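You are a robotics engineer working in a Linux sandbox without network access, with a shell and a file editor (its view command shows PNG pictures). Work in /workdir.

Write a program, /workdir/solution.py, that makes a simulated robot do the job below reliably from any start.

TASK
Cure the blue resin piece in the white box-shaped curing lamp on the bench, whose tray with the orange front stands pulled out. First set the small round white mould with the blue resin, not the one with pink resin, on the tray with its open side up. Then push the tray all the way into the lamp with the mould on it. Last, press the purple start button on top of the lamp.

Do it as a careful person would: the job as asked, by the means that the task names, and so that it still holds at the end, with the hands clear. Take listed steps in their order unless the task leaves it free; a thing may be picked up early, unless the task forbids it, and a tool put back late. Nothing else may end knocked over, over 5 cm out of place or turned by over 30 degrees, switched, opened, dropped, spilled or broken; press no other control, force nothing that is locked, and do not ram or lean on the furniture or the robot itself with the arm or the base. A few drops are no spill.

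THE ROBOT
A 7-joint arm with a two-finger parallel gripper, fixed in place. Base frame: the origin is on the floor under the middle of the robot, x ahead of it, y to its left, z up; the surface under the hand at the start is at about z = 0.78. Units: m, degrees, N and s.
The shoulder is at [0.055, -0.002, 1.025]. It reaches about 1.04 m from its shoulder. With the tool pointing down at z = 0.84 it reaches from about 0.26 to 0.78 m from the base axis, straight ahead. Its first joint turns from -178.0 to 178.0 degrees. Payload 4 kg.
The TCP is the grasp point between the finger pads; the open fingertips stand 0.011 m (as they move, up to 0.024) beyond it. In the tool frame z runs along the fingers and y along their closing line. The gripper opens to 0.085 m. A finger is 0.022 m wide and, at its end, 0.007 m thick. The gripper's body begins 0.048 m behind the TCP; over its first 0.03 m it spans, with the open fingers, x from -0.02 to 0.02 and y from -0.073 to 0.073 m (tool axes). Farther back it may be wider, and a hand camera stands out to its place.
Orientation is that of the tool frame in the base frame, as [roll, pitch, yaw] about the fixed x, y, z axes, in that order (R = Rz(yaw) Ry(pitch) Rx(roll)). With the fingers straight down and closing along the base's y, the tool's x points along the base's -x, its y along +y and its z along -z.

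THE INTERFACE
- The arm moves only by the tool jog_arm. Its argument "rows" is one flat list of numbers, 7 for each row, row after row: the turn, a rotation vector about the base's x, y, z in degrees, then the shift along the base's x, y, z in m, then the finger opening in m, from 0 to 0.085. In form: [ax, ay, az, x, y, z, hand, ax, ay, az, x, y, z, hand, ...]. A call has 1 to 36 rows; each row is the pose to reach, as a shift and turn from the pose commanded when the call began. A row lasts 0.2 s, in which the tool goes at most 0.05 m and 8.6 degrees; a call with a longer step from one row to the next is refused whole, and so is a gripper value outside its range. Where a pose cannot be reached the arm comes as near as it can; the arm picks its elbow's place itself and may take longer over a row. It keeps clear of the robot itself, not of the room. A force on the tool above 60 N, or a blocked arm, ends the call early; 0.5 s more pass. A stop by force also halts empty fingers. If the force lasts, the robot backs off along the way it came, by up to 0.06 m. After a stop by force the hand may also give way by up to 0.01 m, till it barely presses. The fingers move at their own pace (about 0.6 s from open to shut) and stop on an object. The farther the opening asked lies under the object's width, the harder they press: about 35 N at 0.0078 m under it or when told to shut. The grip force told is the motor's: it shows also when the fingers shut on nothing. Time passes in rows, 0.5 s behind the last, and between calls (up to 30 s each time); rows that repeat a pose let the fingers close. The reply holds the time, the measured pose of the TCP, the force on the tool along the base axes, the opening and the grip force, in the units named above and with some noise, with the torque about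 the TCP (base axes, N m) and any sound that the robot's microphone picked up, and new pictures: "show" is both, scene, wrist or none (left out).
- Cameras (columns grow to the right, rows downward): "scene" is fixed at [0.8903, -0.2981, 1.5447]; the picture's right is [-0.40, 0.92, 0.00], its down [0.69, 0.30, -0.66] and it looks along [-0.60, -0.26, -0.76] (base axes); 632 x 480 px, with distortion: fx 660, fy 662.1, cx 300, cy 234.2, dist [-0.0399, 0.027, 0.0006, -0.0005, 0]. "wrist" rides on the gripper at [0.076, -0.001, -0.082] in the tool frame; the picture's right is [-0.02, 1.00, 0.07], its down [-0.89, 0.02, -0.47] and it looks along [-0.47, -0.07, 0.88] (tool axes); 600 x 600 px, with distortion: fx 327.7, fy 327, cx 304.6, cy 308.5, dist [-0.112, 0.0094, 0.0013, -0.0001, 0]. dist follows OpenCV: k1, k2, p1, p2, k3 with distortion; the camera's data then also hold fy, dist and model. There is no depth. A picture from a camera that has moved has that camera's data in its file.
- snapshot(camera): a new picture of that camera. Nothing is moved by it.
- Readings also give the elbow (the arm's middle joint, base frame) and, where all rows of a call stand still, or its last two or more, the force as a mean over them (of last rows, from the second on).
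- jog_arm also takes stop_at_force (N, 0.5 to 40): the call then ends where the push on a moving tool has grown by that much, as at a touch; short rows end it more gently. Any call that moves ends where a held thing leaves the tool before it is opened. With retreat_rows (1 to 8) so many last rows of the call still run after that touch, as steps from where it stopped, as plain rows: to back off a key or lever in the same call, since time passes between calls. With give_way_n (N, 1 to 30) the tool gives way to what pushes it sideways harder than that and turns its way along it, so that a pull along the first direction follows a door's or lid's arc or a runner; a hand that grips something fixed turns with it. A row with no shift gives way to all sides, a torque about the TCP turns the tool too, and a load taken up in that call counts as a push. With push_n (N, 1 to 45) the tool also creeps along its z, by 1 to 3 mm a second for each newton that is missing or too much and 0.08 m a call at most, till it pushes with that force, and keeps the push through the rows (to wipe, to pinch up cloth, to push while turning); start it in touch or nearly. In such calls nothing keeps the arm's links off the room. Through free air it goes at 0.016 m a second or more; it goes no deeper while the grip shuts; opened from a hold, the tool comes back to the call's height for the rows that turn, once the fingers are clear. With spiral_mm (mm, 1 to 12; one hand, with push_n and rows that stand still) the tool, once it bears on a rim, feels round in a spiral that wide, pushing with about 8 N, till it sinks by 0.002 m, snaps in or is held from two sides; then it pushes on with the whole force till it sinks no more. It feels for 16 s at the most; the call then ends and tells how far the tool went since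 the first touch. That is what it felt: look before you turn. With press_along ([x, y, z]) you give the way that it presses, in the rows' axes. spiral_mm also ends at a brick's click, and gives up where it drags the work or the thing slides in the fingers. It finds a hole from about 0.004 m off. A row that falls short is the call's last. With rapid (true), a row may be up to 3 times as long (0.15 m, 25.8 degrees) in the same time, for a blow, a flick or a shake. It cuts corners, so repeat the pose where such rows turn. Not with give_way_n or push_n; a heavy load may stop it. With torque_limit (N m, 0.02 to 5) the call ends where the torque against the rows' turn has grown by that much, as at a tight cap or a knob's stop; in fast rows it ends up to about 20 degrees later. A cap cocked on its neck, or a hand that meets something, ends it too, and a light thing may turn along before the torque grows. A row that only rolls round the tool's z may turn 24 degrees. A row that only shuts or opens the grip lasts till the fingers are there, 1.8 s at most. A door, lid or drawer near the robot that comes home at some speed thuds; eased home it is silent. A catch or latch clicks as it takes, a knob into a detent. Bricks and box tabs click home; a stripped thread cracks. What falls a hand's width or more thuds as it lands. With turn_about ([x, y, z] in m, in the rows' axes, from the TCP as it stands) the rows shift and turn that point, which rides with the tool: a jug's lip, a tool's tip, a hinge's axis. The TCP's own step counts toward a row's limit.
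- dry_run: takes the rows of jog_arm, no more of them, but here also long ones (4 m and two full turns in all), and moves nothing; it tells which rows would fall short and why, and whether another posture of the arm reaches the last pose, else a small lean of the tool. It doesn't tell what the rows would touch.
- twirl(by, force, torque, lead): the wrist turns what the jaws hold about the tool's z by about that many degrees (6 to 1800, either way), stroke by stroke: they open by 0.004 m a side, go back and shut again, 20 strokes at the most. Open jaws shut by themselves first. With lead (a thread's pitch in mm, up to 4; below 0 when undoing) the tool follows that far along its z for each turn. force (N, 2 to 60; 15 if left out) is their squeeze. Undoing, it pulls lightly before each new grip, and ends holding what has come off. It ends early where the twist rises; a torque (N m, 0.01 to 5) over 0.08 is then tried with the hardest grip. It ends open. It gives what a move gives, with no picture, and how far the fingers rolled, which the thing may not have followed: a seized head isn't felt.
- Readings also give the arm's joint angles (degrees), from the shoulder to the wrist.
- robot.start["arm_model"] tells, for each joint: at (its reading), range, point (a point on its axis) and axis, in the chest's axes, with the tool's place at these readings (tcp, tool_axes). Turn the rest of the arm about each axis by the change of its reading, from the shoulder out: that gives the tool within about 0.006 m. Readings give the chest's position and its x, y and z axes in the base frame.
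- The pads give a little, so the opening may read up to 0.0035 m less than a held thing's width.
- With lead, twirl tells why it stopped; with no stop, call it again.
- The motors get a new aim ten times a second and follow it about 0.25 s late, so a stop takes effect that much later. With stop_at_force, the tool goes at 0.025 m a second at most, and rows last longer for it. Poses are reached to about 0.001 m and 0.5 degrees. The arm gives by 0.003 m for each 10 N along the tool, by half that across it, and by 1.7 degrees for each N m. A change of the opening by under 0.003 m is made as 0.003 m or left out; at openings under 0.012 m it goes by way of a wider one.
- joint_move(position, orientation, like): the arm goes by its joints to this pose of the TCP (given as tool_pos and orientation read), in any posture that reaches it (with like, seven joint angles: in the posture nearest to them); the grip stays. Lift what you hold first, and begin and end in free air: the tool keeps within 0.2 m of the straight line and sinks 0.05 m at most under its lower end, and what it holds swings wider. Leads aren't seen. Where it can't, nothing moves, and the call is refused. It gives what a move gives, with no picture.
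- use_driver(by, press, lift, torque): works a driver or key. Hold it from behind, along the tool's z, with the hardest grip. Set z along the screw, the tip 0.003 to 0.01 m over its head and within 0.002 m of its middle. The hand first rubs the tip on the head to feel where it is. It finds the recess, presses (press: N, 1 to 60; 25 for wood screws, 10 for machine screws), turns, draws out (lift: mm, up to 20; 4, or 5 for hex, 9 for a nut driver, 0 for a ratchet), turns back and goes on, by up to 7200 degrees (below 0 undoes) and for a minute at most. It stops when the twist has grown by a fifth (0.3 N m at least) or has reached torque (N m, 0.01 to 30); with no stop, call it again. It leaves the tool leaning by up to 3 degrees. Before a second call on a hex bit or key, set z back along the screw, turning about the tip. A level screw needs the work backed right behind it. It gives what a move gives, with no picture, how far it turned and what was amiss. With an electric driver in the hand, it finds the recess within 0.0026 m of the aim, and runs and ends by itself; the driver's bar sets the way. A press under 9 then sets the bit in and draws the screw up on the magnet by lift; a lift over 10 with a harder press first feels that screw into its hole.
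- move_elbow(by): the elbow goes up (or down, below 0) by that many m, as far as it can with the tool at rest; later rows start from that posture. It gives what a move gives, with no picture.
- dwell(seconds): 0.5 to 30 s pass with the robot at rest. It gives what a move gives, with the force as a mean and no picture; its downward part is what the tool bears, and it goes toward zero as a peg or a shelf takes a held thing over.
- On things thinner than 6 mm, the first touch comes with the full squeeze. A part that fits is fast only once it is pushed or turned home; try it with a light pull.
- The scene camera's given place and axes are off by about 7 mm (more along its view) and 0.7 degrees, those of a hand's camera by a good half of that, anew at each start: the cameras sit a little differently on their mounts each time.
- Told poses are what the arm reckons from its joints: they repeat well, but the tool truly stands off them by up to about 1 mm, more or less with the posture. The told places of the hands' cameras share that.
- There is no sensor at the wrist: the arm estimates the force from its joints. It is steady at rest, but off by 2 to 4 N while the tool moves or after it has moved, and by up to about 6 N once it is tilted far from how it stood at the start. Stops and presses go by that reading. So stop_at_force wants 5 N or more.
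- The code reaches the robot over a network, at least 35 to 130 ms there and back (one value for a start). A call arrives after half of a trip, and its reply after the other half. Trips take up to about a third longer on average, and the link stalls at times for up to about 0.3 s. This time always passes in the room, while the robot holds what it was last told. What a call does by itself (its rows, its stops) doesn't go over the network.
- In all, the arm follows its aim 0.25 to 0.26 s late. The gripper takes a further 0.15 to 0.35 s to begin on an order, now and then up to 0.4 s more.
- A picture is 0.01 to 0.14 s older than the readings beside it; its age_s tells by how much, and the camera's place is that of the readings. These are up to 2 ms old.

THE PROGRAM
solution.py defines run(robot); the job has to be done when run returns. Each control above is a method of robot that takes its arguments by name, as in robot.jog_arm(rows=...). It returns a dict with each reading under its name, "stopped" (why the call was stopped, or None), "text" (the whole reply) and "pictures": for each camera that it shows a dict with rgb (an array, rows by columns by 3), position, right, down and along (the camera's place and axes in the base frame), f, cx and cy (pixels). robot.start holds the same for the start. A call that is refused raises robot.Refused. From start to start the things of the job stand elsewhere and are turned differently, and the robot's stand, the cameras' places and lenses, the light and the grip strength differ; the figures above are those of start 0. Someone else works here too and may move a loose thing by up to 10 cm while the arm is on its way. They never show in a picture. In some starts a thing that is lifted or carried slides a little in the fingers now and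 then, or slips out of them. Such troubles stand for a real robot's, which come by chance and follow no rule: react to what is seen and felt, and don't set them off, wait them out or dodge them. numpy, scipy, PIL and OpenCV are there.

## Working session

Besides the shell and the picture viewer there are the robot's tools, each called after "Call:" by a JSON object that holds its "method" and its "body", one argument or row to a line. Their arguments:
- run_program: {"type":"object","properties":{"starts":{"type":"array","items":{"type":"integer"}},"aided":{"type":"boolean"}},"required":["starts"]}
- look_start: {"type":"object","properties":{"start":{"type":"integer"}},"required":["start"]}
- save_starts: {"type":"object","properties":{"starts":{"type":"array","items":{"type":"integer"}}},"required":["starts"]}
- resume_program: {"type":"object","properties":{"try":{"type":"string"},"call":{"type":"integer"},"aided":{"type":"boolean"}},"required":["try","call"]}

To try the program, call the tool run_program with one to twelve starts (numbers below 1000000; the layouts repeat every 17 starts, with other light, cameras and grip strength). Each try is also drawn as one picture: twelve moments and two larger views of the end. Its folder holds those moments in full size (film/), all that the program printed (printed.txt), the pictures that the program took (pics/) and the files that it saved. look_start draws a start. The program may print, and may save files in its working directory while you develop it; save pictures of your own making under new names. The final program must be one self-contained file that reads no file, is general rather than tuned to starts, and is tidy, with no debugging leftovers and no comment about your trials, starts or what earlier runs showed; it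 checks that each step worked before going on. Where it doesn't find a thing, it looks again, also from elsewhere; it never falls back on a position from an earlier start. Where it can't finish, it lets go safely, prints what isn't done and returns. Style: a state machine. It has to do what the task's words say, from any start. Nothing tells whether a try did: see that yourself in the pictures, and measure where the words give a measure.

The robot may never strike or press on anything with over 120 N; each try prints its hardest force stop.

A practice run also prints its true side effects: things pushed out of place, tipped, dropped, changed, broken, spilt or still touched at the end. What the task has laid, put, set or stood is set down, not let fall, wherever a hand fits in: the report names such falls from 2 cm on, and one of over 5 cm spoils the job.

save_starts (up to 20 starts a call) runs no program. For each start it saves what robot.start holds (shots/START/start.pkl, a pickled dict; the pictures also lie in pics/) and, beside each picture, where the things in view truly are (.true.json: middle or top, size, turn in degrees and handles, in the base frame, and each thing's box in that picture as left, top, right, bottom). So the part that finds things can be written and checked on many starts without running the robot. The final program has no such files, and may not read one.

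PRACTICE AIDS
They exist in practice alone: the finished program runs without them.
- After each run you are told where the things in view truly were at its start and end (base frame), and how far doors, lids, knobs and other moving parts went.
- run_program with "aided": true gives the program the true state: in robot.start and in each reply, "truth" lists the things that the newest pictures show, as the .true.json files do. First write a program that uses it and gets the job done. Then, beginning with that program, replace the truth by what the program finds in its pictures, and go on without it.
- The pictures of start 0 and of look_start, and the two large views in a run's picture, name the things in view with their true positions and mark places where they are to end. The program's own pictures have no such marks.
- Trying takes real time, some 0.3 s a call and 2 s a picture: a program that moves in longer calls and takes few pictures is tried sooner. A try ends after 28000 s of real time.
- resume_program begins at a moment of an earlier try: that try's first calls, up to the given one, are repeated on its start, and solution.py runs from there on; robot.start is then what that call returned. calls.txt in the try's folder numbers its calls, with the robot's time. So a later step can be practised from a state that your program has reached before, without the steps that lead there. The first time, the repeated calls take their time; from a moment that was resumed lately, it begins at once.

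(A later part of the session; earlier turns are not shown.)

Call:
{"method": "run_program", "body": {
  "starts": [200,201,202,203,204,205,206,207,208,209,210,211]
}}

```text
start 200: the program ran to its end; ended at 238 s after 115 calls; force stops 0; side effects: none; picture: runs/019_start200/film.png
truly, at the start (base frame, m): resin mould middle [0.269, -0.235, 0.786], turned -63.0 degrees; resin curing lamp tray top top [0.545, -0.558, 0.788], turned -133.0 degrees; resin curing lamp tray middle [0.528, -0.542, 0.793], slid to 0.1206 (shut 0.0, open 0.125); resin curing lamp start button middle [0.562, -0.657, 0.865], slid to -0.0 (shut 0.0, open 0.003); paint bottle middle [0.576, -0.243, 0.827], turned -43.0 degrees; paint bottle middle [0.572, -0.304, 0.827], turned -40.0 degrees; bead dish middle [0.662, -0.166, 0.8], turned -43.0 degrees; resin mould middle [0.313, -0.52, 0.786], turned -43.0 degrees
truly, at the end (base frame, m): resin mould middle [0.633, -0.642, 0.796], turned -105.0 degrees; resin curing lamp tray middle [0.617, -0.626, 0.793], slid to 0.0 (shut 0.0, open 0.125); resin curing lamp start button middle [0.563, -0.658, 0.865], slid to -0.0 (shut 0.0, open 0.003); resin mould middle [0.313, -0.52, 0.786], turned -43.0 degrees; paint bottle middle [0.572, -0.304, 0.827], turned -40.0 degrees; resin curing lamp middle [0.64, -0.649, 0.82], turned -134.0 degrees; paint shaker power switch middle [0.721, -0.398, 0.824], turned to -0.0 degrees (shut 0.0, open 48.0); paint bottle middle [0.576, -0.243, 0.827], turned -43.0 degrees; leather patch middle [0.246, -0.608, 0.78], turned -32.0 degrees; paint shaker cup middle [0.781, -0.396, 0.855], turned to 0.0 degrees (shut 0.0, open 360.0); paint shaker middle [0.781, -0.396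, 0.81], turned -133.0 degrees; embossing roller bed middle [0.291, -0.785, 0.816], slid to 0.0 (shut 0.0, open 0.175); stamping top drawer middle [0.296, -0.389, 0.64], slid to 0.0 (shut 0.0, open 0.39); resin curing lamp plug middle [0.761, -0.763, 0.888], turned -133.0 degrees; leather patch middle [0.162, -0.667, 0.78], turned -50.0 degrees; resin curing lamp cord middle [0.737, -0.741, 0.808]
truly, parts that move: resin curing lamp tray slides from 0 (shut) to 125 (open) mm: 120.6 at the start, -0 to 120.6 on the way, 0 at the end; resin curing lamp start button slides from 0 (shut) to 3 (open) mm: -0 at the start, -0 to 3 on the way, -0 at the end; stamping top drawer slides from 0 (shut) to 390 (open) mm: 0 at the start, 0 to 0 on the way, 0 at the end; paint shaker power switch turns from 0 (shut) to 48 (open) degrees: -0 at the start, -0 to -0 on the way, -0 at the end; embossing roller bed slides from 0 (shut) to 175 (open) mm: 0 at the start, 0 to 0 on the way, 0 at the end; embossing roller crank turns from 0 (shut) to 450 (open) degrees: 0 at the start, 0 to 0 on the way, 0 at the end; paint shaker cup turns from 0 (shut) to 360 (open) degrees: 0 at the start, 0 to 0 on the way, 0 at the end; stamping second drawer slides from 0 (shut) to 390 (open) mm: 0 at the start, 0 to 0 on the way, 0 at the end
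Done: the mould is on the tray, the tray is in and the lamp was started.

start 201: the program ran to its end; ended at 245 s after 110 calls; force stops 0; side effects: none; picture: runs/019_start201/film.png
truly, at the start (base frame, m): resin mould middle [0.201, -0.213, 0.788], turned 144.0 degrees; resin curing lamp tray top top [0.596, -0.477, 0.79], turned -128.0 degrees; resin curing lamp tray middle [0.578, -0.463, 0.795], slid to 0.1114 (shut 0.0, open 0.125); resin curing lamp start button middle [0.614, -0.568, 0.867], slid to -0.0 (shut 0.0, open 0.003); resin mould middle [0.196, -0.402, 0.788], turned -38.0 degrees; leather patch middle [0.137, -0.496, 0.781], turned -27.0 degrees; leather patch middle [0.059, -0.562, 0.781], turned -45.0 degrees; embossing roller bed middle [0.237, -0.64, 0.818], slid to 0.0 (shut 0.0, open 0.175)
truly, at the end (base frame, m): resin curing lamp tray middle [0.666, -0.533, 0.795], slid to 0.0 (shut 0.0, open 0.125); resin curing lamp start button middle [0.615, -0.569, 0.867], slid to -0.0 (shut 0.0, open 0.003); paint bottle middle [0.517, -0.195, 0.829], turned -10.0 degrees; resin curing lamp middle [0.692, -0.553, 0.822], turned -129.0 degrees; paint bottle middle [0.629, -0.169, 0.829], turned -59.0 degrees; paint shaker power switch middle [0.75, -0.297, 0.826], turned to -0.0 degrees (shut 0.0, open 48.0); paint shaker cup middle [0.81, -0.29, 0.856], turned to 0.0 degrees (shut 0.0, open 360.0); resin mould middle [0.196, -0.402, 0.788], turned -38.0 degrees; paint shaker middle [0.81, -0.29, 0.812], turned -128.0 degrees; embossing roller bed middle [0.237, -0.64, 0.818], slid to 0.0 (shut 0.0, open 0.175); embossing roller middle [0.312, -0.699, 0.842], turned -128.0 degrees; embossing roller crank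 middle [0.295, -0.72, 0.858], turned to 0.0 degrees (shut 0.0, open 450.0); stamping top drawer middle [0.326, -0.325, 0.641], slid to 0.0 (shut 0.0, open 0.39); resin curing lamp plug middle [0.822, -0.656, 0.89], turned -128.0 degrees; bead dish middle [0.671, -0.071, 0.8], turned -38.0 degrees; leather patch middle [0.137, -0.496, 0.781], turned -27.0 degrees
truly, parts that move: resin curing lamp tray slides from 0 (shut) to 125 (open) mm: 111.4 at the start, -0 to 111.4 on the way, 0 at the end; resin curing lamp start button slides from 0 (shut) to 3 (open) mm: -0 at the start, -0 to 3 on the way, -0 at the end; embossing roller bed slides from 0 (shut) to 175 (open) mm: 0 at the start, 0 to 0 on the way, 0 at the end; stamping top drawer slides from 0 (shut) to 390 (open) mm: 0 at the start, 0 to 0 on the way, 0 at the end; paint shaker power switch turns from 0 (shut) to 48 (open) degrees: -0 at the start, -0 to -0 on the way, -0 at the end; embossing roller crank turns from 0 (shut) to 450 (open) degrees: 0 at the start, 0 to 0 on the way, 0 at the end; paint shaker cup turns from 0 (shut) to 360 (open) degrees: 0 at the start, 0 to 0 on the way, 0 at the end; stamping second drawer slides from 0 (shut) to 390 (open) mm: 0 at the start, 0 to 0 on the way, 0 at the end
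Done: the mould is on the tray, the tray is in and the lamp was started.

start 202: the program ran to its end; ended at 294 s after 160 calls; force stops 0; side effects: none; picture: runs/019_start202/film.png
truly, at the start (base frame, m): resin mould middle [0.224, -0.52, 0.795], turned 145.0 degrees; resin curing lamp tray top top [0.457, -0.637, 0.797], turned -141.0 degrees; resin curing lamp tray middle [0.443, -0.619, 0.803], slid to 0.125 (shut 0.0, open 0.125); resin curing lamp start button middle [0.465, -0.741, 0.875], slid to -0.0 (shut 0.0, open 0.003); resin mould middle [0.161, -0.634, 0.795], turned -51.0 degrees
truly, at the end (base frame, m): resin curing lamp tray middle [0.523, -0.717, 0.803], slid to 0.0 (shut 0.0, open 0.125); resin curing lamp start button middle [0.466, -0.742, 0.875], slid to -0.0 (shut 0.0, open 0.003); paint bottle middle [0.466, -0.342, 0.836], turned -87.0 degrees; resin curing lamp middle [0.544, -0.743, 0.83], turned -141.0 degrees; paint bottle middle [0.548, -0.341, 0.836], turned -72.0 degrees; paint shaker power switch middle [0.655, -0.504, 0.834], turned to -0.0 degrees (shut 0.0, open 48.0); resin mould middle [0.161, -0.634, 0.795], turned -51.0 degrees; paint shaker cup middle [0.715, -0.51, 0.864], turned to 0.0 degrees (shut 0.0, open 360.0); paint shaker middle [0.715, -0.51, 0.82], turned -141.0 degrees; leather patch middle [0.083, -0.713, 0.789], turned -40.0 degrees; resin curing lamp plug middle [0.648, -0.871, 0.898], turned -141.0 degrees; resin curing lamp cord middle [0.628, -0.846, 0.818]; bead dish middle [0.626, -0.267, 0.809], turned -51.0 degrees; embossing roller bed middle [0.151, -0.875, 0.825], slid to 0.0 (shut 0.0, open 0.175)
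truly, parts that move: resin curing lamp tray slides from 0 (shut) to 125 (open) mm: 125 at the start, -0 to 125 on the way, 0 at the end; resin curing lamp start button slides from 0 (shut) to 3 (open) mm: -0 at the start, -0 to 3 on the way, -0 at the end; paint shaker power switch turns from 0 (shut) to 48 (open) degrees: -0 at the start, -0 to -0 on the way, -0 at the end; stamping top drawer slides from 0 (shut) to 390 (open) mm: 0 at the start, 0 to 0 on the way, 0 at the end; embossing roller bed slides from 0 (shut) to 175 (open) mm: 0 at the start, 0 to 0 on the way, 0 at the end; embossing roller crank turns from 0 (shut) to 450 (open) degrees: 0 at the start, 0 to 0 on the way, 0 at the end; paint shaker cup turns from 0 (shut) to 360 (open) degrees: 0 at the start, 0 to 0 on the way, 0 at the end
Done: the mould is on the tray, the tray is in and the lamp was started.

start 203: the program ran to its end; ended at 240 s after 115 calls; force stops 0; side effects: none; picture: runs/019_start203/film.png
truly, at the start (base frame, m): resin mould middle [0.279, -0.281, 0.793], turned -19.0 degrees; resin curing lamp tray top top [0.501, -0.521, 0.795], turned -133.0 degrees; resin curing lamp tray middle [0.485, -0.505, 0.8], slid to 0.1115 (shut 0.0, open 0.125); resin curing lamp start button middle [0.512, -0.613, 0.872], slid to -0.0 (shut 0.0, open 0.003); resin mould middle [0.164, -0.462, 0.793], turned -43.0 degrees; paint bottle middle [0.465, -0.308, 0.834], turned -31.0 degrees
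truly, at the end (base frame, m): resin mould middle [0.58, -0.596, 0.803], turned -23.0 degrees; resin curing lamp tray middle [0.567, -0.582, 0.8], slid to 0.0 (shut 0.0, open 0.125); resin curing lamp start button middle [0.513, -0.614, 0.872], slid to -0.0 (shut 0.0, open 0.003); paint bottle middle [0.465, -0.308, 0.834], turned -31.0 degrees; paint bottle middle [0.538, -0.242, 0.834], turned -43.0 degrees; resin curing lamp middle [0.591, -0.605, 0.827], turned -134.0 degrees; resin mould middle [0.164, -0.462, 0.793], turned -43.0 degrees; paint shaker power switch middle [0.671, -0.354, 0.831], turned to -0.0 degrees (shut 0.0, open 48.0); paint shaker cup middle [0.731, -0.353, 0.861], turned to 0.0 degrees (shut 0.0, open 360.0); paint shaker middle [0.731, -0.353, 0.817], turned -133.0 degrees; embossing roller bed middle [0.184, -0.702, 0.823], slid to 0.0 (shut 0.0, open 0.175); leather patch middle [0.097, -0.55, 0.786], turned -32.0 degrees; stamping top drawer middle [0.247, -0.345, 0.646], slid to 0.0 (shut 0.0, open 0.39); embossing roller middle [0.253, -0.767, 0.847], turned -133.0 degrees; embossing roller crank middle [0.235, -0.787, 0.863], turned to 0.0 degrees (shut 0.0, open 450.0); bead dish middle [0.612, -0.123, 0.806], turned -43.0 degrees
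truly, parts that move: resin curing lamp tray slides from 0 (shut) to 125 (open) mm: 111.5 at the start, -0 to 111.5 on the way, 0 at the end; resin curing lamp start button slides from 0 (shut) to 3 (open) mm: -0 at the start, -0 to 3 on the way, -0 at the end; paint shaker power switch turns from 0 (shut) to 48 (open) degrees: -0 at the start, -0 to -0 on the way, -0 at the end; stamping top drawer slides from 0 (shut) to 390 (open) mm: 0 at the start, 0 to 0 on the way, 0 at the end; embossing roller bed slides from 0 (shut) to 175 (open) mm: 0 at the start, 0 to 0 on the way, 0 at the end; embossing roller crank turns from 0 (shut) to 450 (open) degrees: 0 at the start, 0 to 0 on the way, 0 at the end; paint shaker cup turns from 0 (shut) to 360 (open) degrees: 0 at the start, 0 to 0 on the way, 0 at the end
Done: the mould is on the tray, the tray is in and the lamp was started.

start 204: the program ran to its end; ended at 254 s after 126 calls; force stops 0; side effects: none; picture: runs/019_start204/film.png
truly, at the start (base frame, m): resin mould middle [0.489, -0.449, 0.788], turned -62.0 degrees; resin curing lamp tray top top [0.566, -0.544, 0.79], turned -132.0 degrees; resin curing lamp tray middle [0.549, -0.528, 0.795], slid to 0.1216 (shut 0.0, open 0.125); resin curing lamp start button middle [0.587, -0.643, 0.867], slid to -0.0 (shut 0.0, open 0.003); paint bottle middle [0.522, -0.311, 0.829], turned -77.0 degrees; paint bottle middle [0.575, -0.278, 0.829], turned -85.0 degrees; bead dish middle [0.671, -0.149, 0.801], turned -42.0 degrees; lid middle [0.751, -0.052, 0.859], turned -132.0 degrees
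truly, at the end (base frame, m): resin curing lamp tray middle [0.641, -0.61, 0.795], slid to 0.0 (shut 0.0, open 0.125); resin curing lamp start button middle [0.589, -0.644, 0.867], slid to -0.0 (shut 0.0, open 0.003); paint bottle middle [0.522, -0.311, 0.829], turned -77.0 degrees; paint bottle middle [0.575, -0.278, 0.829], turned -85.0 degrees; resin curing lamp middle [0.666, -0.632, 0.822], turned -132.0 degrees; paint shaker power switch middle [0.738, -0.379, 0.826], turned to -0.0 degrees (shut 0.0, open 48.0); resin mould middle [0.216, -0.487, 0.788], turned -42.0 degrees; paint shaker cup middle [0.798, -0.375, 0.856], turned to 0.0 degrees (shut 0.0, open 360.0); paint shaker middle [0.798, -0.375, 0.812], turned -132.0 degrees; embossing roller bed middle [0.244, -0.726, 0.818], slid to 0.0 (shut 0.0, open 0.175); embossing roller middle [0.315, -0.789, 0.842], turned -132.0 degrees; resin curing lamp plug middle [0.789, -0.742, 0.89], turned -132.0 degrees; resin curing lamp cord middle [0.765, -0.721, 0.81]; embossing roller crank middle [0.298, -0.809, 0.858], turned to 0.0 degrees (shut 0.0, open 450.0); bead dish middle [0.671, -0.149, 0.801], turned -42.0 degrees
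truly, parts that move: resin curing lamp tray slides from 0 (shut) to 125 (open) mm: 121.6 at the start, -0 to 121.6 on the way, 0 at the end; resin curing lamp start button slides from 0 (shut) to 3 (open) mm: -0 at the start, -0 to 3 on the way, -0 at the end; paint shaker power switch turns from 0 (shut) to 48 (open) degrees: -0 at the start, -0 to -0 on the way, -0 at the end; embossing roller bed slides from 0 (shut) to 175 (open) mm: 0 at the start, 0 to 0 on the way, 0 at the end; embossing roller crank turns from 0 (shut) to 450 (open) degrees: 0 at the start, 0 to 0 on the way, 0 at the end; paint shaker cup turns from 0 (shut) to 360 (open) degrees: 0 at the start, 0 to 0 on the way, 0 at the end
Done: the mould is on the tray, the tray is in and the lamp was started.

start 205: the program ran to its end; ended at 239 s after 111 calls; force stops 0; side effects: none; picture: runs/019_start205/film.png
truly, at the start (base frame, m): resin mould middle [0.292, -0.307, 0.78], turned 174.0 degrees; resin curing lamp tray top top [0.471, -0.593, 0.782], turned -136.0 degrees; resin curing lamp tray middle [0.455, -0.576, 0.788], slid to 0.125 (shut 0.0, open 0.125); resin curing lamp start button middle [0.487, -0.696, 0.859], slid to -0.0 (shut 0.0, open 0.003); resin mould middle [0.172, -0.56, 0.78], turned -46.0 degrees; leather patch middle [0.102, -0.645, 0.774], turned -35.0 degrees
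truly, at the end (base frame, m): resin curing lamp tray middle [0.544, -0.668, 0.788], slid to 0.0 (shut 0.0, open 0.125); resin curing lamp start button middle [0.489, -0.697, 0.859], slid to -0.0 (shut 0.0, open 0.003); paint bottle middle [0.507, -0.349, 0.821], turned -95.0 degrees; resin mould middle [0.172, -0.56, 0.78], turned -46.0 degrees; paint bottle middle [0.47, -0.269, 0.821], turned -75.0 degrees; resin curing lamp middle [0.567, -0.691, 0.815], turned -136.0 degrees; paint shaker power switch middle [0.656, -0.443, 0.819], turned to -0.0 degrees (shut 0.0, open 48.0); paint shaker cup middle [0.716, -0.443, 0.849], turned to 0.0 degrees (shut 0.0, open 360.0); leather patch middle [0.102, -0.645, 0.774], turned -35.0 degrees; paint shaker middle [0.716, -0.443, 0.805], turned -136.0 degrees; embossing roller bed middle [0.184, -0.8, 0.81], slid to 0.0 (shut 0.0, open 0.175); bead dish middle [0.605, -0.209, 0.792], turned -46.0 degrees; embossing roller middle [0.25, -0.868, 0.835], turned -136.0 degrees; embossing roller crank middle [0.231, -0.887, 0.85], turned to 0.0 degrees (shut 0.0, open 450.0); resin curing lamp plug middle [0.682, -0.809, 0.882], turned -136.0 degrees; resin curing lamp cord middle [0.66, -0.786, 0.803]
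truly, parts that move: resin curing lamp tray slides from 0 (shut) to 125 (open) mm: 125 at the start, -0 to 125 on the way, 0 at the end; resin curing lamp start button slides from 0 (shut) to 3 (open) mm: -0 at the start, -0 to 3 on the way, -0 at the end; paint shaker power switch turns from 0 (shut) to 48 (open) degrees: -0 at the start, -0 to -0 on the way, -0 at the end; embossing roller bed slides from 0 (shut) to 175 (open) mm: 0 at the start, 0 to 0 on the way, 0 at the end; embossing roller crank turns from 0 (shut) to 450 (open) degrees: 0 at the start, 0 to 0 on the way, 0 at the end; paint shaker cup turns from 0 (shut) to 360 (open) degrees: 0 at the start, 0 to 0 on the way, 0 at the end
Done: the mould is on the tray, the tray is in and the lamp was started.

start 206: the program ran to its end; ended at 259 s after 126 calls; force stops 0; side effects: none; picture: runs/019_start206/film.png
truly, at the start (base frame, m): resin mould middle [0.332, -0.374, 0.787], turned 130.0 degrees; resin curing lamp tray top top [0.454, -0.555, 0.789], turned -134.0 degrees; resin curing lamp tray middle [0.438, -0.539, 0.795], slid to 0.125 (shut 0.0, open 0.125); resin curing lamp start button middle [0.474, -0.657, 0.866], slid to -0.0 (shut 0.0, open 0.003); paint bottle middle [0.512, -0.253, 0.828], turned -57.0 degrees; paint bottle middle [0.446, -0.353, 0.828], turned -18.0 degrees; bead dish middle [0.579, -0.167, 0.799], turned -44.0 degrees; lid middle [0.663, -0.074, 0.858], turned -134.0 degrees; pony bead jar middle [0.663, -0.074, 0.821], turned -134.0 degrees; paint shaker power switch middle [0.635, -0.4, 0.826], turned to -0.0 degrees (shut 0.0, open 48.0); paint shaker cup middle [0.696, -0.399, 0.856], turned to 0.0 degrees (shut 0.0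, open 360.0)
truly, at the end (base frame, m): resin curing lamp tray middle [0.53, -0.628, 0.795], slid to 0.0 (shut 0.0, open 0.125); resin curing lamp start button middle [0.476, -0.659, 0.866], slid to -0.0 (shut 0.0, open 0.003); paint bottle middle [0.446, -0.353, 0.828], turned -18.0 degrees; resin mould middle [0.212, -0.585, 0.787], turned -44.0 degrees; paint bottle middle [0.512, -0.253, 0.828], turned -57.0 degrees; resin curing lamp middle [0.554, -0.651, 0.822], turned -134.0 degrees; paint shaker power switch middle [0.635, -0.4, 0.826], turned to -0.0 degrees (shut 0.0, open 48.0); paint shaker cup middle [0.696, -0.399, 0.856], turned to 0.0 degrees (shut 0.0, open 360.0); leather patch middle [0.144, -0.672, 0.781], turned -33.0 degrees; paint shaker middle [0.696, -0.399, 0.812], turned -134.0 degrees; bead dish middle [0.579, -0.167, 0.799], turned -44.0 degrees; embossing roller bed middle [0.23, -0.825, 0.817], slid to 0.0 (shut 0.0, open 0.175); resin curing lamp plug middle [0.671, -0.765, 0.89], turned -134.0 degrees
truly, parts that move: resin curing lamp tray slides from 0 (shut) to 125 (open) mm: 125 at the start, -0 to 125 on the way, 0 at the end; resin curing lamp start button slides from 0 (shut) to 3 (open) mm: -0 at the start, -0 to 2.9 on the way, -0 at the end; paint shaker power switch turns from 0 (shut) to 48 (open) degrees: -0 at the start, -0 to -0 on the way, -0 at the end; paint shaker cup turns from 0 (shut) to 360 (open) degrees: 0 at the start, 0 to 0 on the way, 0 at the end; embossing roller bed slides from 0 (shut) to 175 (open) mm: 0 at the start, 0 to 0 on the way, 0 at the end; embossing roller crank turns from 0 (shut) to 450 (open) degrees: 0 at the start, 0 to 0 on the way, 0 at the end
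Done: the mould is on the tray, the tray is in and the lamp was started.

start 207: the program ran to its end; ended at 240 s after 106 calls; force stops 0; side effects: none; picture: runs/019_start207/film.png
truly, at the start (base frame, m): resin mould middle [0.441, -0.398, 0.791], turned 51.0 degrees; resin curing lamp tray top top [0.487, -0.584, 0.793], turned -135.0 degrees; resin curing lamp tray middle [0.471, -0.568, 0.798], slid to 0.1165 (shut 0.0, open 0.125); resin curing lamp start button middle [0.499, -0.681, 0.87], slid to -0.0 (shut 0.0, open 0.003)
truly, at the end (base frame, m): resin mould middle [0.57, -0.666, 0.801], turned -54.0 degrees; resin curing lamp tray middle [0.554, -0.651, 0.798], slid to 0.0 (shut 0.0, open 0.125); resin curing lamp start button middle [0.5, -0.681, 0.87], slid to -0.0 (shut 0.0, open 0.003); paint bottle middle [0.424, -0.327, 0.832], turned -91.0 degrees; resin mould middle [0.236, -0.602, 0.791], turned -45.0 degrees; resin curing lamp middle [0.578, -0.674, 0.825], turned -135.0 degrees; paint shaker power switch middle [0.664, -0.426, 0.829], turned to -0.0 degrees (shut 0.0, open 48.0); paint bottle middle [0.504, -0.206, 0.832], turned -31.0 degrees; leather patch middle [0.167, -0.688, 0.784], turned -34.0 degrees; paint shaker cup middle [0.725, -0.426, 0.859], turned to 0.0 degrees (shut 0.0, open 360.0); paint shaker middle [0.725, -0.426, 0.815], turned -135.0 degrees; embossing roller bed middle [0.25, -0.843, 0.821], slid to 0.0 (shut 0.0, open 0.175); bead dish middle [0.611, -0.193, 0.802], turned -45.0 degrees; resin curing lamp plug middle [0.695, -0.792, 0.893], turned -135.0 degrees
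truly, parts that move: resin curing lamp tray slides from 0 (shut) to 125 (open) mm: 116.5 at the start, -0 to 116.5 on the way, 0 at the end; resin curing lamp start button slides from 0 (shut) to 3 (open) mm: -0 at the start, -0 to 2.9 on the way, -0 at the end; paint shaker power switch turns from 0 (shut) to 48 (open) degrees: -0 at the start, -0 to -0 on the way, -0 at the end; stamping top drawer slides from 0 (shut) to 390 (open) mm: 0 at the start, 0 to 0 on the way, 0 at the end; paint shaker cup turns from 0 (shut) to 360 (open) degrees: 0 at the start, 0 to 0 on the way, 0 at the end; embossing roller bed slides from 0 (shut) to 175 (open) mm: 0 at the start, 0 to 0 on the way, 0 at the end; embossing roller crank turns from 0 (shut) to 450 (open) degrees: 0 at the start, 0 to 0 on the way, 0 at the end
Done: the mould is on the tray, the tray is in and the lamp was started.

start 208: the program ran to its end; ended at 246 s after 113 calls; force stops 0; side effects: none; picture: runs/019_start208/film.png
truly, at the start (base frame, m): resin mould middle [0.241, -0.192, 0.797], turned -94.0 degrees; resin curing lamp tray top top [0.468, -0.529, 0.799], turned -134.0 degrees; resin curing lamp tray middle [0.452, -0.513, 0.804], slid to 0.125 (shut 0.0, open 0.125); resin curing lamp start button middle [0.487, -0.631, 0.876], slid to -0.0 (shut 0.0, open 0.003); paint bottle middle [0.468, -0.201, 0.838], turned -3.0 degrees; paint bottle middle [0.447, -0.327, 0.838], turned -43.0 degrees; bead dish middle [0.595, -0.142, 0.81], turned -44.0 degrees; paint shaker power switch middle [0.65, -0.375, 0.835], turned to -0.0 degrees (shut 0.0, open 48.0); lid middle [0.679, -0.049, 0.868], turned -134.0 degrees; paint shaker cup middle [0.711, -0.374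, 0.865], turned to 0.0 degrees (shut 0.0, open 360.0)
truly, at the end (base frame, m): resin mould middle [0.558, -0.616, 0.807], turned -179.0 degrees; resin curing lamp tray middle [0.542, -0.601, 0.804], slid to 0.0 (shut 0.0, open 0.125); resin curing lamp start button middle [0.488, -0.632, 0.876], slid to -0.0 (shut 0.0, open 0.003); paint bottle middle [0.447, -0.327, 0.838], turned -43.0 degrees; paint bottle middle [0.468, -0.201, 0.838], turned -3.0 degrees; resin curing lamp middle [0.566, -0.624, 0.831], turned -134.0 degrees; resin mould middle [0.118, -0.452, 0.797], turned -44.0 degrees; paint shaker power switch middle [0.65, -0.375, 0.835], turned to -0.0 degrees (shut 0.0, open 48.0); paint shaker cup middle [0.711, -0.374, 0.865], turned to 0.0 degrees (shut 0.0, open 360.0); embossing roller bed middle [0.134, -0.692, 0.827], slid to 0.0 (shut 0.0, open 0.175); paint shaker middle [0.711, -0.374, 0.821], turned -134.0 degrees; stamping top drawer middle [0.226, -0.359, 0.65], slid to 0.0 (shut 0.0, open 0.39); leather patch middle [0.049, -0.539, 0.79], turned -33.0 degrees; embossing roller middle [0.202, -0.758, 0.851], turned -134.0 degrees; embossing roller crank middle [0.184, -0.778, 0.867], turned to 0.0 degrees (shut 0.0, open 450.0); bead dish middle [0.595, -0.142, 0.81], turned -44.0 degrees
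truly, parts that move: resin curing lamp tray slides from 0 (shut) to 125 (open) mm: 125 at the start, -0 to 125 on the way, 0 at the end; resin curing lamp start button slides from 0 (shut) to 3 (open) mm: -0 at the start, -0 to 3 on the way, -0 at the end; paint shaker power switch turns from 0 (shut) to 48 (open) degrees: -0 at the start, -0 to -0 on the way, -0 at the end; paint shaker cup turns from 0 (shut) to 360 (open) degrees: 0 at the start, 0 to 0 on the way, 0 at the end; stamping top drawer slides from 0 (shut) to 390 (open) mm: 0 at the start, 0 to 0 on the way, 0 at the end; embossing roller bed slides from 0 (shut) to 175 (open) mm: 0 at the start, 0 to 0 on the way, 0 at the end; embossing roller crank turns from 0 (shut) to 450 (open) degrees: 0 at the start, 0 to 0 on the way, 0 at the end; stamping second drawer slides from 0 (shut) to 390 (open) mm: 0 at the start, 0 to 0 on the way, 0 at the end
Done: the mould is on the tray, the tray is in and the lamp was started.

start 209: the program ran to its end; ended at 290 s after 145 calls; force stops 0; side effects: none; picture: runs/019_start209/film.png
truly, at the start (base frame, m): resin mould middle [0.372, -0.174, 0.796], turned -106.0 degrees; resin curing lamp tray top top [0.52, -0.554, 0.798], turned -130.0 degrees; resin curing lamp tray middle [0.502, -0.539, 0.803], slid to 0.1208 (shut 0.0, open 0.125); resin curing lamp start button middle [0.544, -0.651, 0.875], slid to -0.0 (shut 0.0, open 0.003); paint bottle middle [0.472, -0.259, 0.837], turned -47.0 degrees; paint bottle middle [0.529, -0.237, 0.837], turned -40.0 degrees; resin mould middle [0.336, -0.471, 0.796], turned -40.0 degrees; paint shaker power switch middle [0.685, -0.382, 0.835], turned to -0.0 degrees (shut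 0.0, open 48.0); bead dish middle [0.61, -0.155, 0.808], turned -40.0 degrees; paint shaker cup middle [0.745, -0.377, 0.865], turned to 0.0 degrees (shut 0.0, open 360.0); paint shaker middle [0.745, -0.377, 0.821], turned -130.0 degrees; lid middle [0.686, -0.055, 0.867], turned -130.0 degrees; leather patch middle [0.248, -0.541, 0.79], turned -65.0 degrees; pony bead jar middle [0.686, -0.055, 0.83], turned -130.0 degrees; brush water pot middle [0.767, -0.161, 0.832], turned -40.0 degrees; resin curing lamp middle [0.621, -0.637, 0.831], turned -130.0 degrees
truly, at the end (base frame, m): resin curing lamp tray middle [0.596, -0.617, 0.803], slid to 0.0 (shut 0.0, open 0.125); resin curing lamp start button middle [0.545, -0.652, 0.875], slid to -0.0 (shut 0.0, open 0.003); resin mould middle [0.336, -0.471, 0.796], turned -40.0 degrees; paint bottle middle [0.472, -0.259, 0.837], turned -47.0 degrees; leather patch middle [0.248, -0.541, 0.79], turned -65.0 degrees; embossing roller bed middle [0.37, -0.696, 0.826], slid to 0.0 (shut 0.0, open 0.175); resin curing lamp middle [0.621, -0.638, 0.831], turned -130.0 degrees; paint bottle middle [0.529, -0.237, 0.837], turned -40.0 degrees; paint shaker power switch middle [0.685, -0.382, 0.835], turned to -0.0 degrees (shut 0.0, open 48.0); embossing roller crank middle [0.395, -0.791, 0.866], turned to 0.0 degrees (shut 0.0, open 450.0); leather patch middle [0.196, -0.628, 0.79], turned -47.0 degrees; embossing roller middle [0.418, -0.777, 0.851], turned -149.0 degrees; paint shaker cup middle [0.745, -0.377, 0.865], turned to 0.0 degrees (shut 0.0, open 360.0); paint shaker middle [0.745, -0.377, 0.821], turned -130.0 degrees; bead dish middle [0.61, -0.155, 0.808], turned -40.0 degrees; resin curing lamp plug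 middle [0.749, -0.743, 0.898], turned -130.0 degrees
truly, parts that move: resin curing lamp tray slides from 0 (shut) to 125 (open) mm: 120.8 at the start, -0 to 120.8 on the way, 0 at the end; resin curing lamp start button slides from 0 (shut) to 3 (open) mm: -0 at the start, -0 to 3 on the way, -0 at the end; paint shaker power switch turns from 0 (shut) to 48 (open) degrees: -0 at the start, -0 to -0 on the way, -0 at the end; paint shaker cup turns from 0 (shut) to 360 (open) degrees: 0 at the start, 0 to 0 on the way, 0 at the end; embossing roller bed slides from 0 (shut) to 175 (open) mm: 0 at the start, 0 to 0 on the way, 0 at the end; embossing roller crank turns from 0 (shut) to 450 (open) degrees: 0 at the start, 0 to 0 on the way, 0 at the end
Done: the mould is on the tray, the tray is in and the lamp was started.

start 210: the program ran to its end; ended at 319 s after 168 calls; force stops 0; side effects: none; picture: runs/019_start210/film.png
truly, at the start (base frame, m): resin mould middle [0.027, -0.348, 0.79], turned 173.0 degrees; resin curing lamp tray top top [0.461, -0.568, 0.792], turned -139.0 degrees; resin curing lamp tray middle [0.446, -0.551, 0.797], slid to 0.1152 (shut 0.0, open 0.125); resin curing lamp start button middle [0.464, -0.665, 0.869], slid to -0.0 (shut 0.0, open 0.003); paint bottle middle [0.397, -0.32, 0.831], turned -49.0 degrees; paint bottle middle [0.519, -0.254, 0.831], turned -49.0 degrees; bead dish middle [0.613, -0.186, 0.804], turned -49.0 degrees
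truly, at the end (base frame, m): resin curing lamp tray middle [0.522, -0.639, 0.797], slid to 0.0 (shut 0.0, open 0.125); resin curing lamp start button middle [0.465, -0.665, 0.869], slid to -0.0 (shut 0.0, open 0.003); paint bottle middle [0.397, -0.32, 0.831], turned -49.0 degrees; resin curing lamp middle [0.543, -0.664, 0.824], turned -139.0 degrees; paint shaker power switch middle [0.648, -0.423, 0.829], turned to -0.0 degrees (shut 0.0, open 48.0); paint bottle middle [0.519, -0.254, 0.831], turned -49.0 degrees; resin mould middle [0.135, -0.482, 0.79], turned -49.0 degrees; paint shaker cup middle [0.709, -0.427, 0.859], turned to 0.0 degrees (shut 0.0, open 360.0); embossing roller bed middle [0.194, -0.759, 0.82], slid to 0.0 (shut 0.0, open 0.175); paint shaker middle [0.709, -0.427, 0.814], turned -139.0 degrees; leather patch middle [0.059, -0.563, 0.784], turned -38.0 degrees; resin curing lamp plug middle [0.652, -0.79, 0.892], turned -139.0 degrees; resin curing lamp cord middle [0.63, -0.765, 0.812]; embossing roller middle [0.23, -0.847, 0.844], turned -157.0 degrees; bead dish middle [0.613, -0.186, 0.804], turned -49.0 degrees; embossing roller crank middle [0.206, -0.857, 0.86], turned to 0.0 degrees (shut 0.0, open 450.0)
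truly, parts that move: resin curing lamp tray slides from 0 (shut) to 125 (open) mm: 115.2 at the start, -0 to 115.2 on the way, 0 at the end; resin curing lamp start button slides from 0 (shut) to 3 (open) mm: -0 at the start, -0 to 3 on the way, -0 at the end; paint shaker power switch turns from 0 (shut) to 48 (open) degrees: -0 at the start, -0 to -0 on the way, -0 at the end; embossing roller bed slides from 0 (shut) to 175 (open) mm: 0 at the start, 0 to 0 on the way, 0 at the end; embossing roller crank turns from 0 (shut) to 450 (open) degrees: 0 at the start, 0 to 0 on the way, 0 at the end; paint shaker cup turns from 0 (shut) to 360 (open) degrees: 0 at the start, 0 to 0 on the way, 0 at the end; stamping top drawer slides from 0 (shut) to 390 (open) mm: 0 at the start, 0 to 0 on the way, 0 at the end; stamping second drawer slides from 0 (shut) to 390 (open) mm: 0 at the start, 0 to 0 on the way, 0 at the end
Done: the mould is on the tray, the tray is in and the lamp was started.

start 211: the program ran to its end; ended at 229 s after 109 calls; force stops 0; side effects: none; picture: runs/019_start211/film.png
truly, at the start (base frame, m): resin mould middle [0.121, -0.49, 0.79], turned -131.0 degrees; resin curing lamp tray top top [0.513, -0.604, 0.792], turned -137.0 degrees; resin curing lamp tray middle [0.497, -0.587, 0.797], slid to 0.1183 (shut 0.0, open 0.125); resin curing lamp start button middle [0.523, -0.702, 0.869], slid to -0.0 (shut 0.0, open 0.003); paint bottle middle [0.458, -0.31, 0.831], turned -4.0 degrees; resin mould middle [0.281, -0.552, 0.79], turned -47.0 degrees
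truly, at the end (base frame, m): resin curing lamp tray middle [0.58, -0.676, 0.797], slid to 0.0 (shut 0.0, open 0.125); resin curing lamp start button middle [0.525, -0.705, 0.869], slid to -0.0 (shut 0.0, open 0.003); resin mould middle [0.281, -0.552, 0.79], turned -47.0 degrees; paint bottle middle [0.458, -0.31, 0.831], turned -4.0 degrees; resin curing lamp middle [0.603, -0.7, 0.824], turned -137.0 degrees; paint bottle middle [0.561, -0.289, 0.831], turned -47.0 degrees; paint shaker power switch middle [0.697, -0.453, 0.828], turned to -0.0 degrees (shut 0.0, open 48.0); embossing roller bed middle [0.308, -0.764, 0.82], slid to 0.0 (shut 0.0, open 0.175); leather patch middle [0.209, -0.636, 0.783], turned -36.0 degrees; paint shaker cup middle [0.757, -0.455, 0.858], turned to 0.0 degrees (shut 0.0, open 360.0); paint shaker middle [0.757, -0.455, 0.814], turned -137.0 degrees; embossing roller crank middle [0.297, -0.862, 0.86], turned to 0.0 degrees (shut 0.0, open 450.0); embossing roller middle [0.323, -0.858, 0.844], turned -171.0 degrees; resin curing lamp plug middle [0.715, -0.819, 0.892], turned -137.0 degrees; leather patch middle [0.122, -0.69, 0.783], turned -54.0 degrees; resin curing lamp cord middle [0.693, -0.796, 0.812]
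truly, parts that move: resin curing lamp tray slides from 0 (shut) to 125 (open) mm: 118.3 at the start, -0 to 118.3 on the way, 0 at the end; resin curing lamp start button slides from 0 (shut) to 3 (open) mm: -0 at the start, -0 to 3 on the way, -0 at the end; embossing roller bed slides from 0 (shut) to 175 (open) mm: 0 at the start, 0 to 0 on the way, 0 at the end; stamping top drawer slides from 0 (shut) to 390 (open) mm: 0 at the start, 0 to 0 on the way, 0 at the end; paint shaker power switch turns from 0 (shut) to 48 (open) degrees: -0 at the start, -0 to -0 on the way, -0 at the end; embossing roller crank turns from 0 (shut) to 450 (open) degrees: 0 at the start, 0 to 0 on the way, 0 at the end; paint shaker cup turns from 0 (shut) to 360 (open) degrees: 0 at the start, 0 to 0 on the way, 0 at the end
Done: the mould is on the tray, the tray is in and the lamp was started.
```

```bash
cd /workdir && ls runs/019_start202 runs/019_start202/pics | head -30; cat > dev/seq.py <<'E'
import sys,glob
for d in sorted(glob.glob('/workdir/runs/%s_*'%sys.argv[1])):
    s=''.join({'snapshot':'s','joint_move':'J','dwell':'d','jog_arm':'m','dry_run':'?'}[l.split()[3]] for l in open(d+'/calls.txt'))
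    s=s.replace('Jds','V').replace('ds','L')
    print(d[-3:],s, 'RECOVER' if 'dL' in s[:s.rfind('?')] else '')
E
python3 dev/seq.py 019
```

```text
runs/019_start202:
calls.txt
film
film.png
pics
printed.txt
solution.py

runs/019_start202/pics:
000_scene.json
000_scene.png
000_wrist.json
000_wrist.png
001_scene.json
001_scene.png
005_wrist.json
005_wrist.png
009_wrist.json
009_wrist.png
013_wrist.json
013_wrist.png
017_wrist.json
017_wrist.png
021_wrist.json
021_wrist.png
022_scene.json
022_scene.png
026_wrist.json
026_wrist.png
029_wrist.json
200 sVVVVVsJmLVVJmLVJ?mLmmmLmmmmmmmLmmmmmmVVVmLmmmmmmVVVmLmmmmmmmVdLdLdLdL 
201 sVVVVVsVVVVVJ?mLmmmLmmmmmmmLmmmmmmmVVVmLmmmmmmVVVmLmmmmmmmVdLdLdLdL 
202 sVVVVVsVVVVJ?mLmmmLmmmmmmdLsVVVVJ?mLsmmVVVVJ?mLmmmLmmmmmmmLmmmmmmVJVVmLmmmmmmVVVmLmmmmmmmVdLdLdLdL RECOVER
203 sVVVVVsJmLVVJmLVJ?mLmmmLmmmmmmmLmmmmmmVVVmLmmmmmmVVVmLmmmmmmmVdLdLdLdL 
204 sVVVVVsVVVVJ?mLsmmVVVVJ?mLmmmLmmmmmmmLmmmmmmVVVmLmmmmmmVVVmLmmmmmmmVdLdLdLdL 
205 sVVVVVsVVVVVJ?mLmmmmLmmmmmmmLmmmmmmmVVVmLmmmmmmVVVmLmmmmmmmVdLdLdLdL 
206 sVVVVVsVVVVJ?mLsmmVVVVJ?mLmmmLmmmmmmmLmmmmmmVVVmLmmmmmmVVVmLmmmmmmmVdLdLdLdL 
207 sVVVVVsVVVVJ?mLmmmLmmmmmmmLmmmmmmVVVmLmmmmmmVVVmLmmmmmmmVdLdLdLdL 
208 sVVVVVsJmLVVVVJ?mLmmmLmmmmmmmLmmmmmmmVVVmLmmmmmmVVVmLmmmmmmmVdLdLdLdL 
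209 sVVVVVsVVVVVJ?mLmmmLmmmmmmmdLsVVVVVJ?mLmmmLmmmmmmmLmmmmmmVVVmLmmmmmmVVVmLmmmmmmmVdLdLdLdL RECOVER
210 sVVVVVsVVVVVJ?mLmmmLmmmmmmmdLsVVVVVJ?mLsmmVVVVVJ?mLmmmLmmmmmmmLmmmmmmVVVmLmmmmmmVVVmLmmmmmmmVdLdLdLdL RECOVER
211 sVVVVVsVVVVVJ?mLmmmLmmmmmmmLmmmmmmVVVmLmmmmmmVVVmLmmmmmmmVdLdLdLdL 
```

View /workdir/runs/019_start210/film.png

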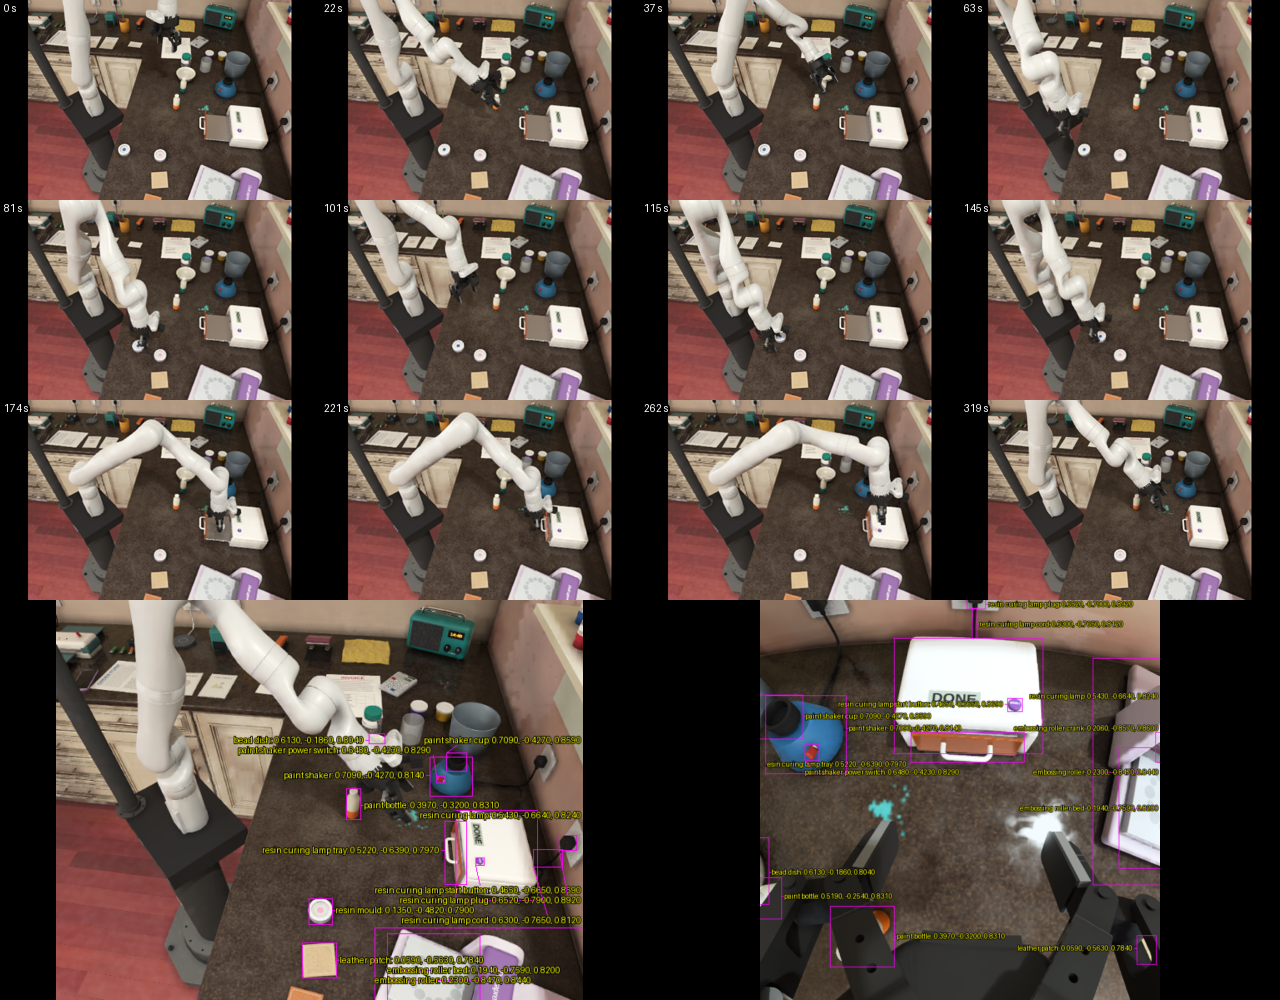

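```bash
cd /workdir && cat > dev/sheet.py <<'E'
import sys,glob,cv2,numpy as np,re
tiles=[]
for d in sorted(glob.glob('/workdir/runs/%s_*'%sys.argv[1])):
    s=''.join({'snapshot':'s','joint_move':'J','dwell':'d','jog_arm':'m','dry_run':'?'}[l.split()[3]] for l in open(d+'/calls.txt'))
    P=sorted(p for p in glob.glob(d+'/pics/*.png') if '/000_' not in p)
    k=s[:s.rfind('?')].count('s')   # pictures before the last grasp
    a=cv2.resize(cv2.imread(P[min(k+5,len(P)-1)])[30:380,125:475],(240,240),interpolation=cv2.INTER_AREA); b=cv2.resize(cv2.imread(P[-1])[30:380,125:475],(240,240),interpolation=cv2.INTER_AREA)
    t=np.hstack([a,b]); cv2.putText(t,d[-3:]+' %d/%d'%(len(P),s.count('s')),(4,232),0,0.6,(0,255,255),2); tiles.append(t)
while len(tiles)%3: tiles.append(tiles[0]*0)
cv2.imwrite('/workdir/dev/sheet.png',np.vstack([np.hstack(tiles[i:i+3]) for i in range(0,len(tiles),3)]))
E
python3 dev/sheet.py 019
```

```text
(no output)
```

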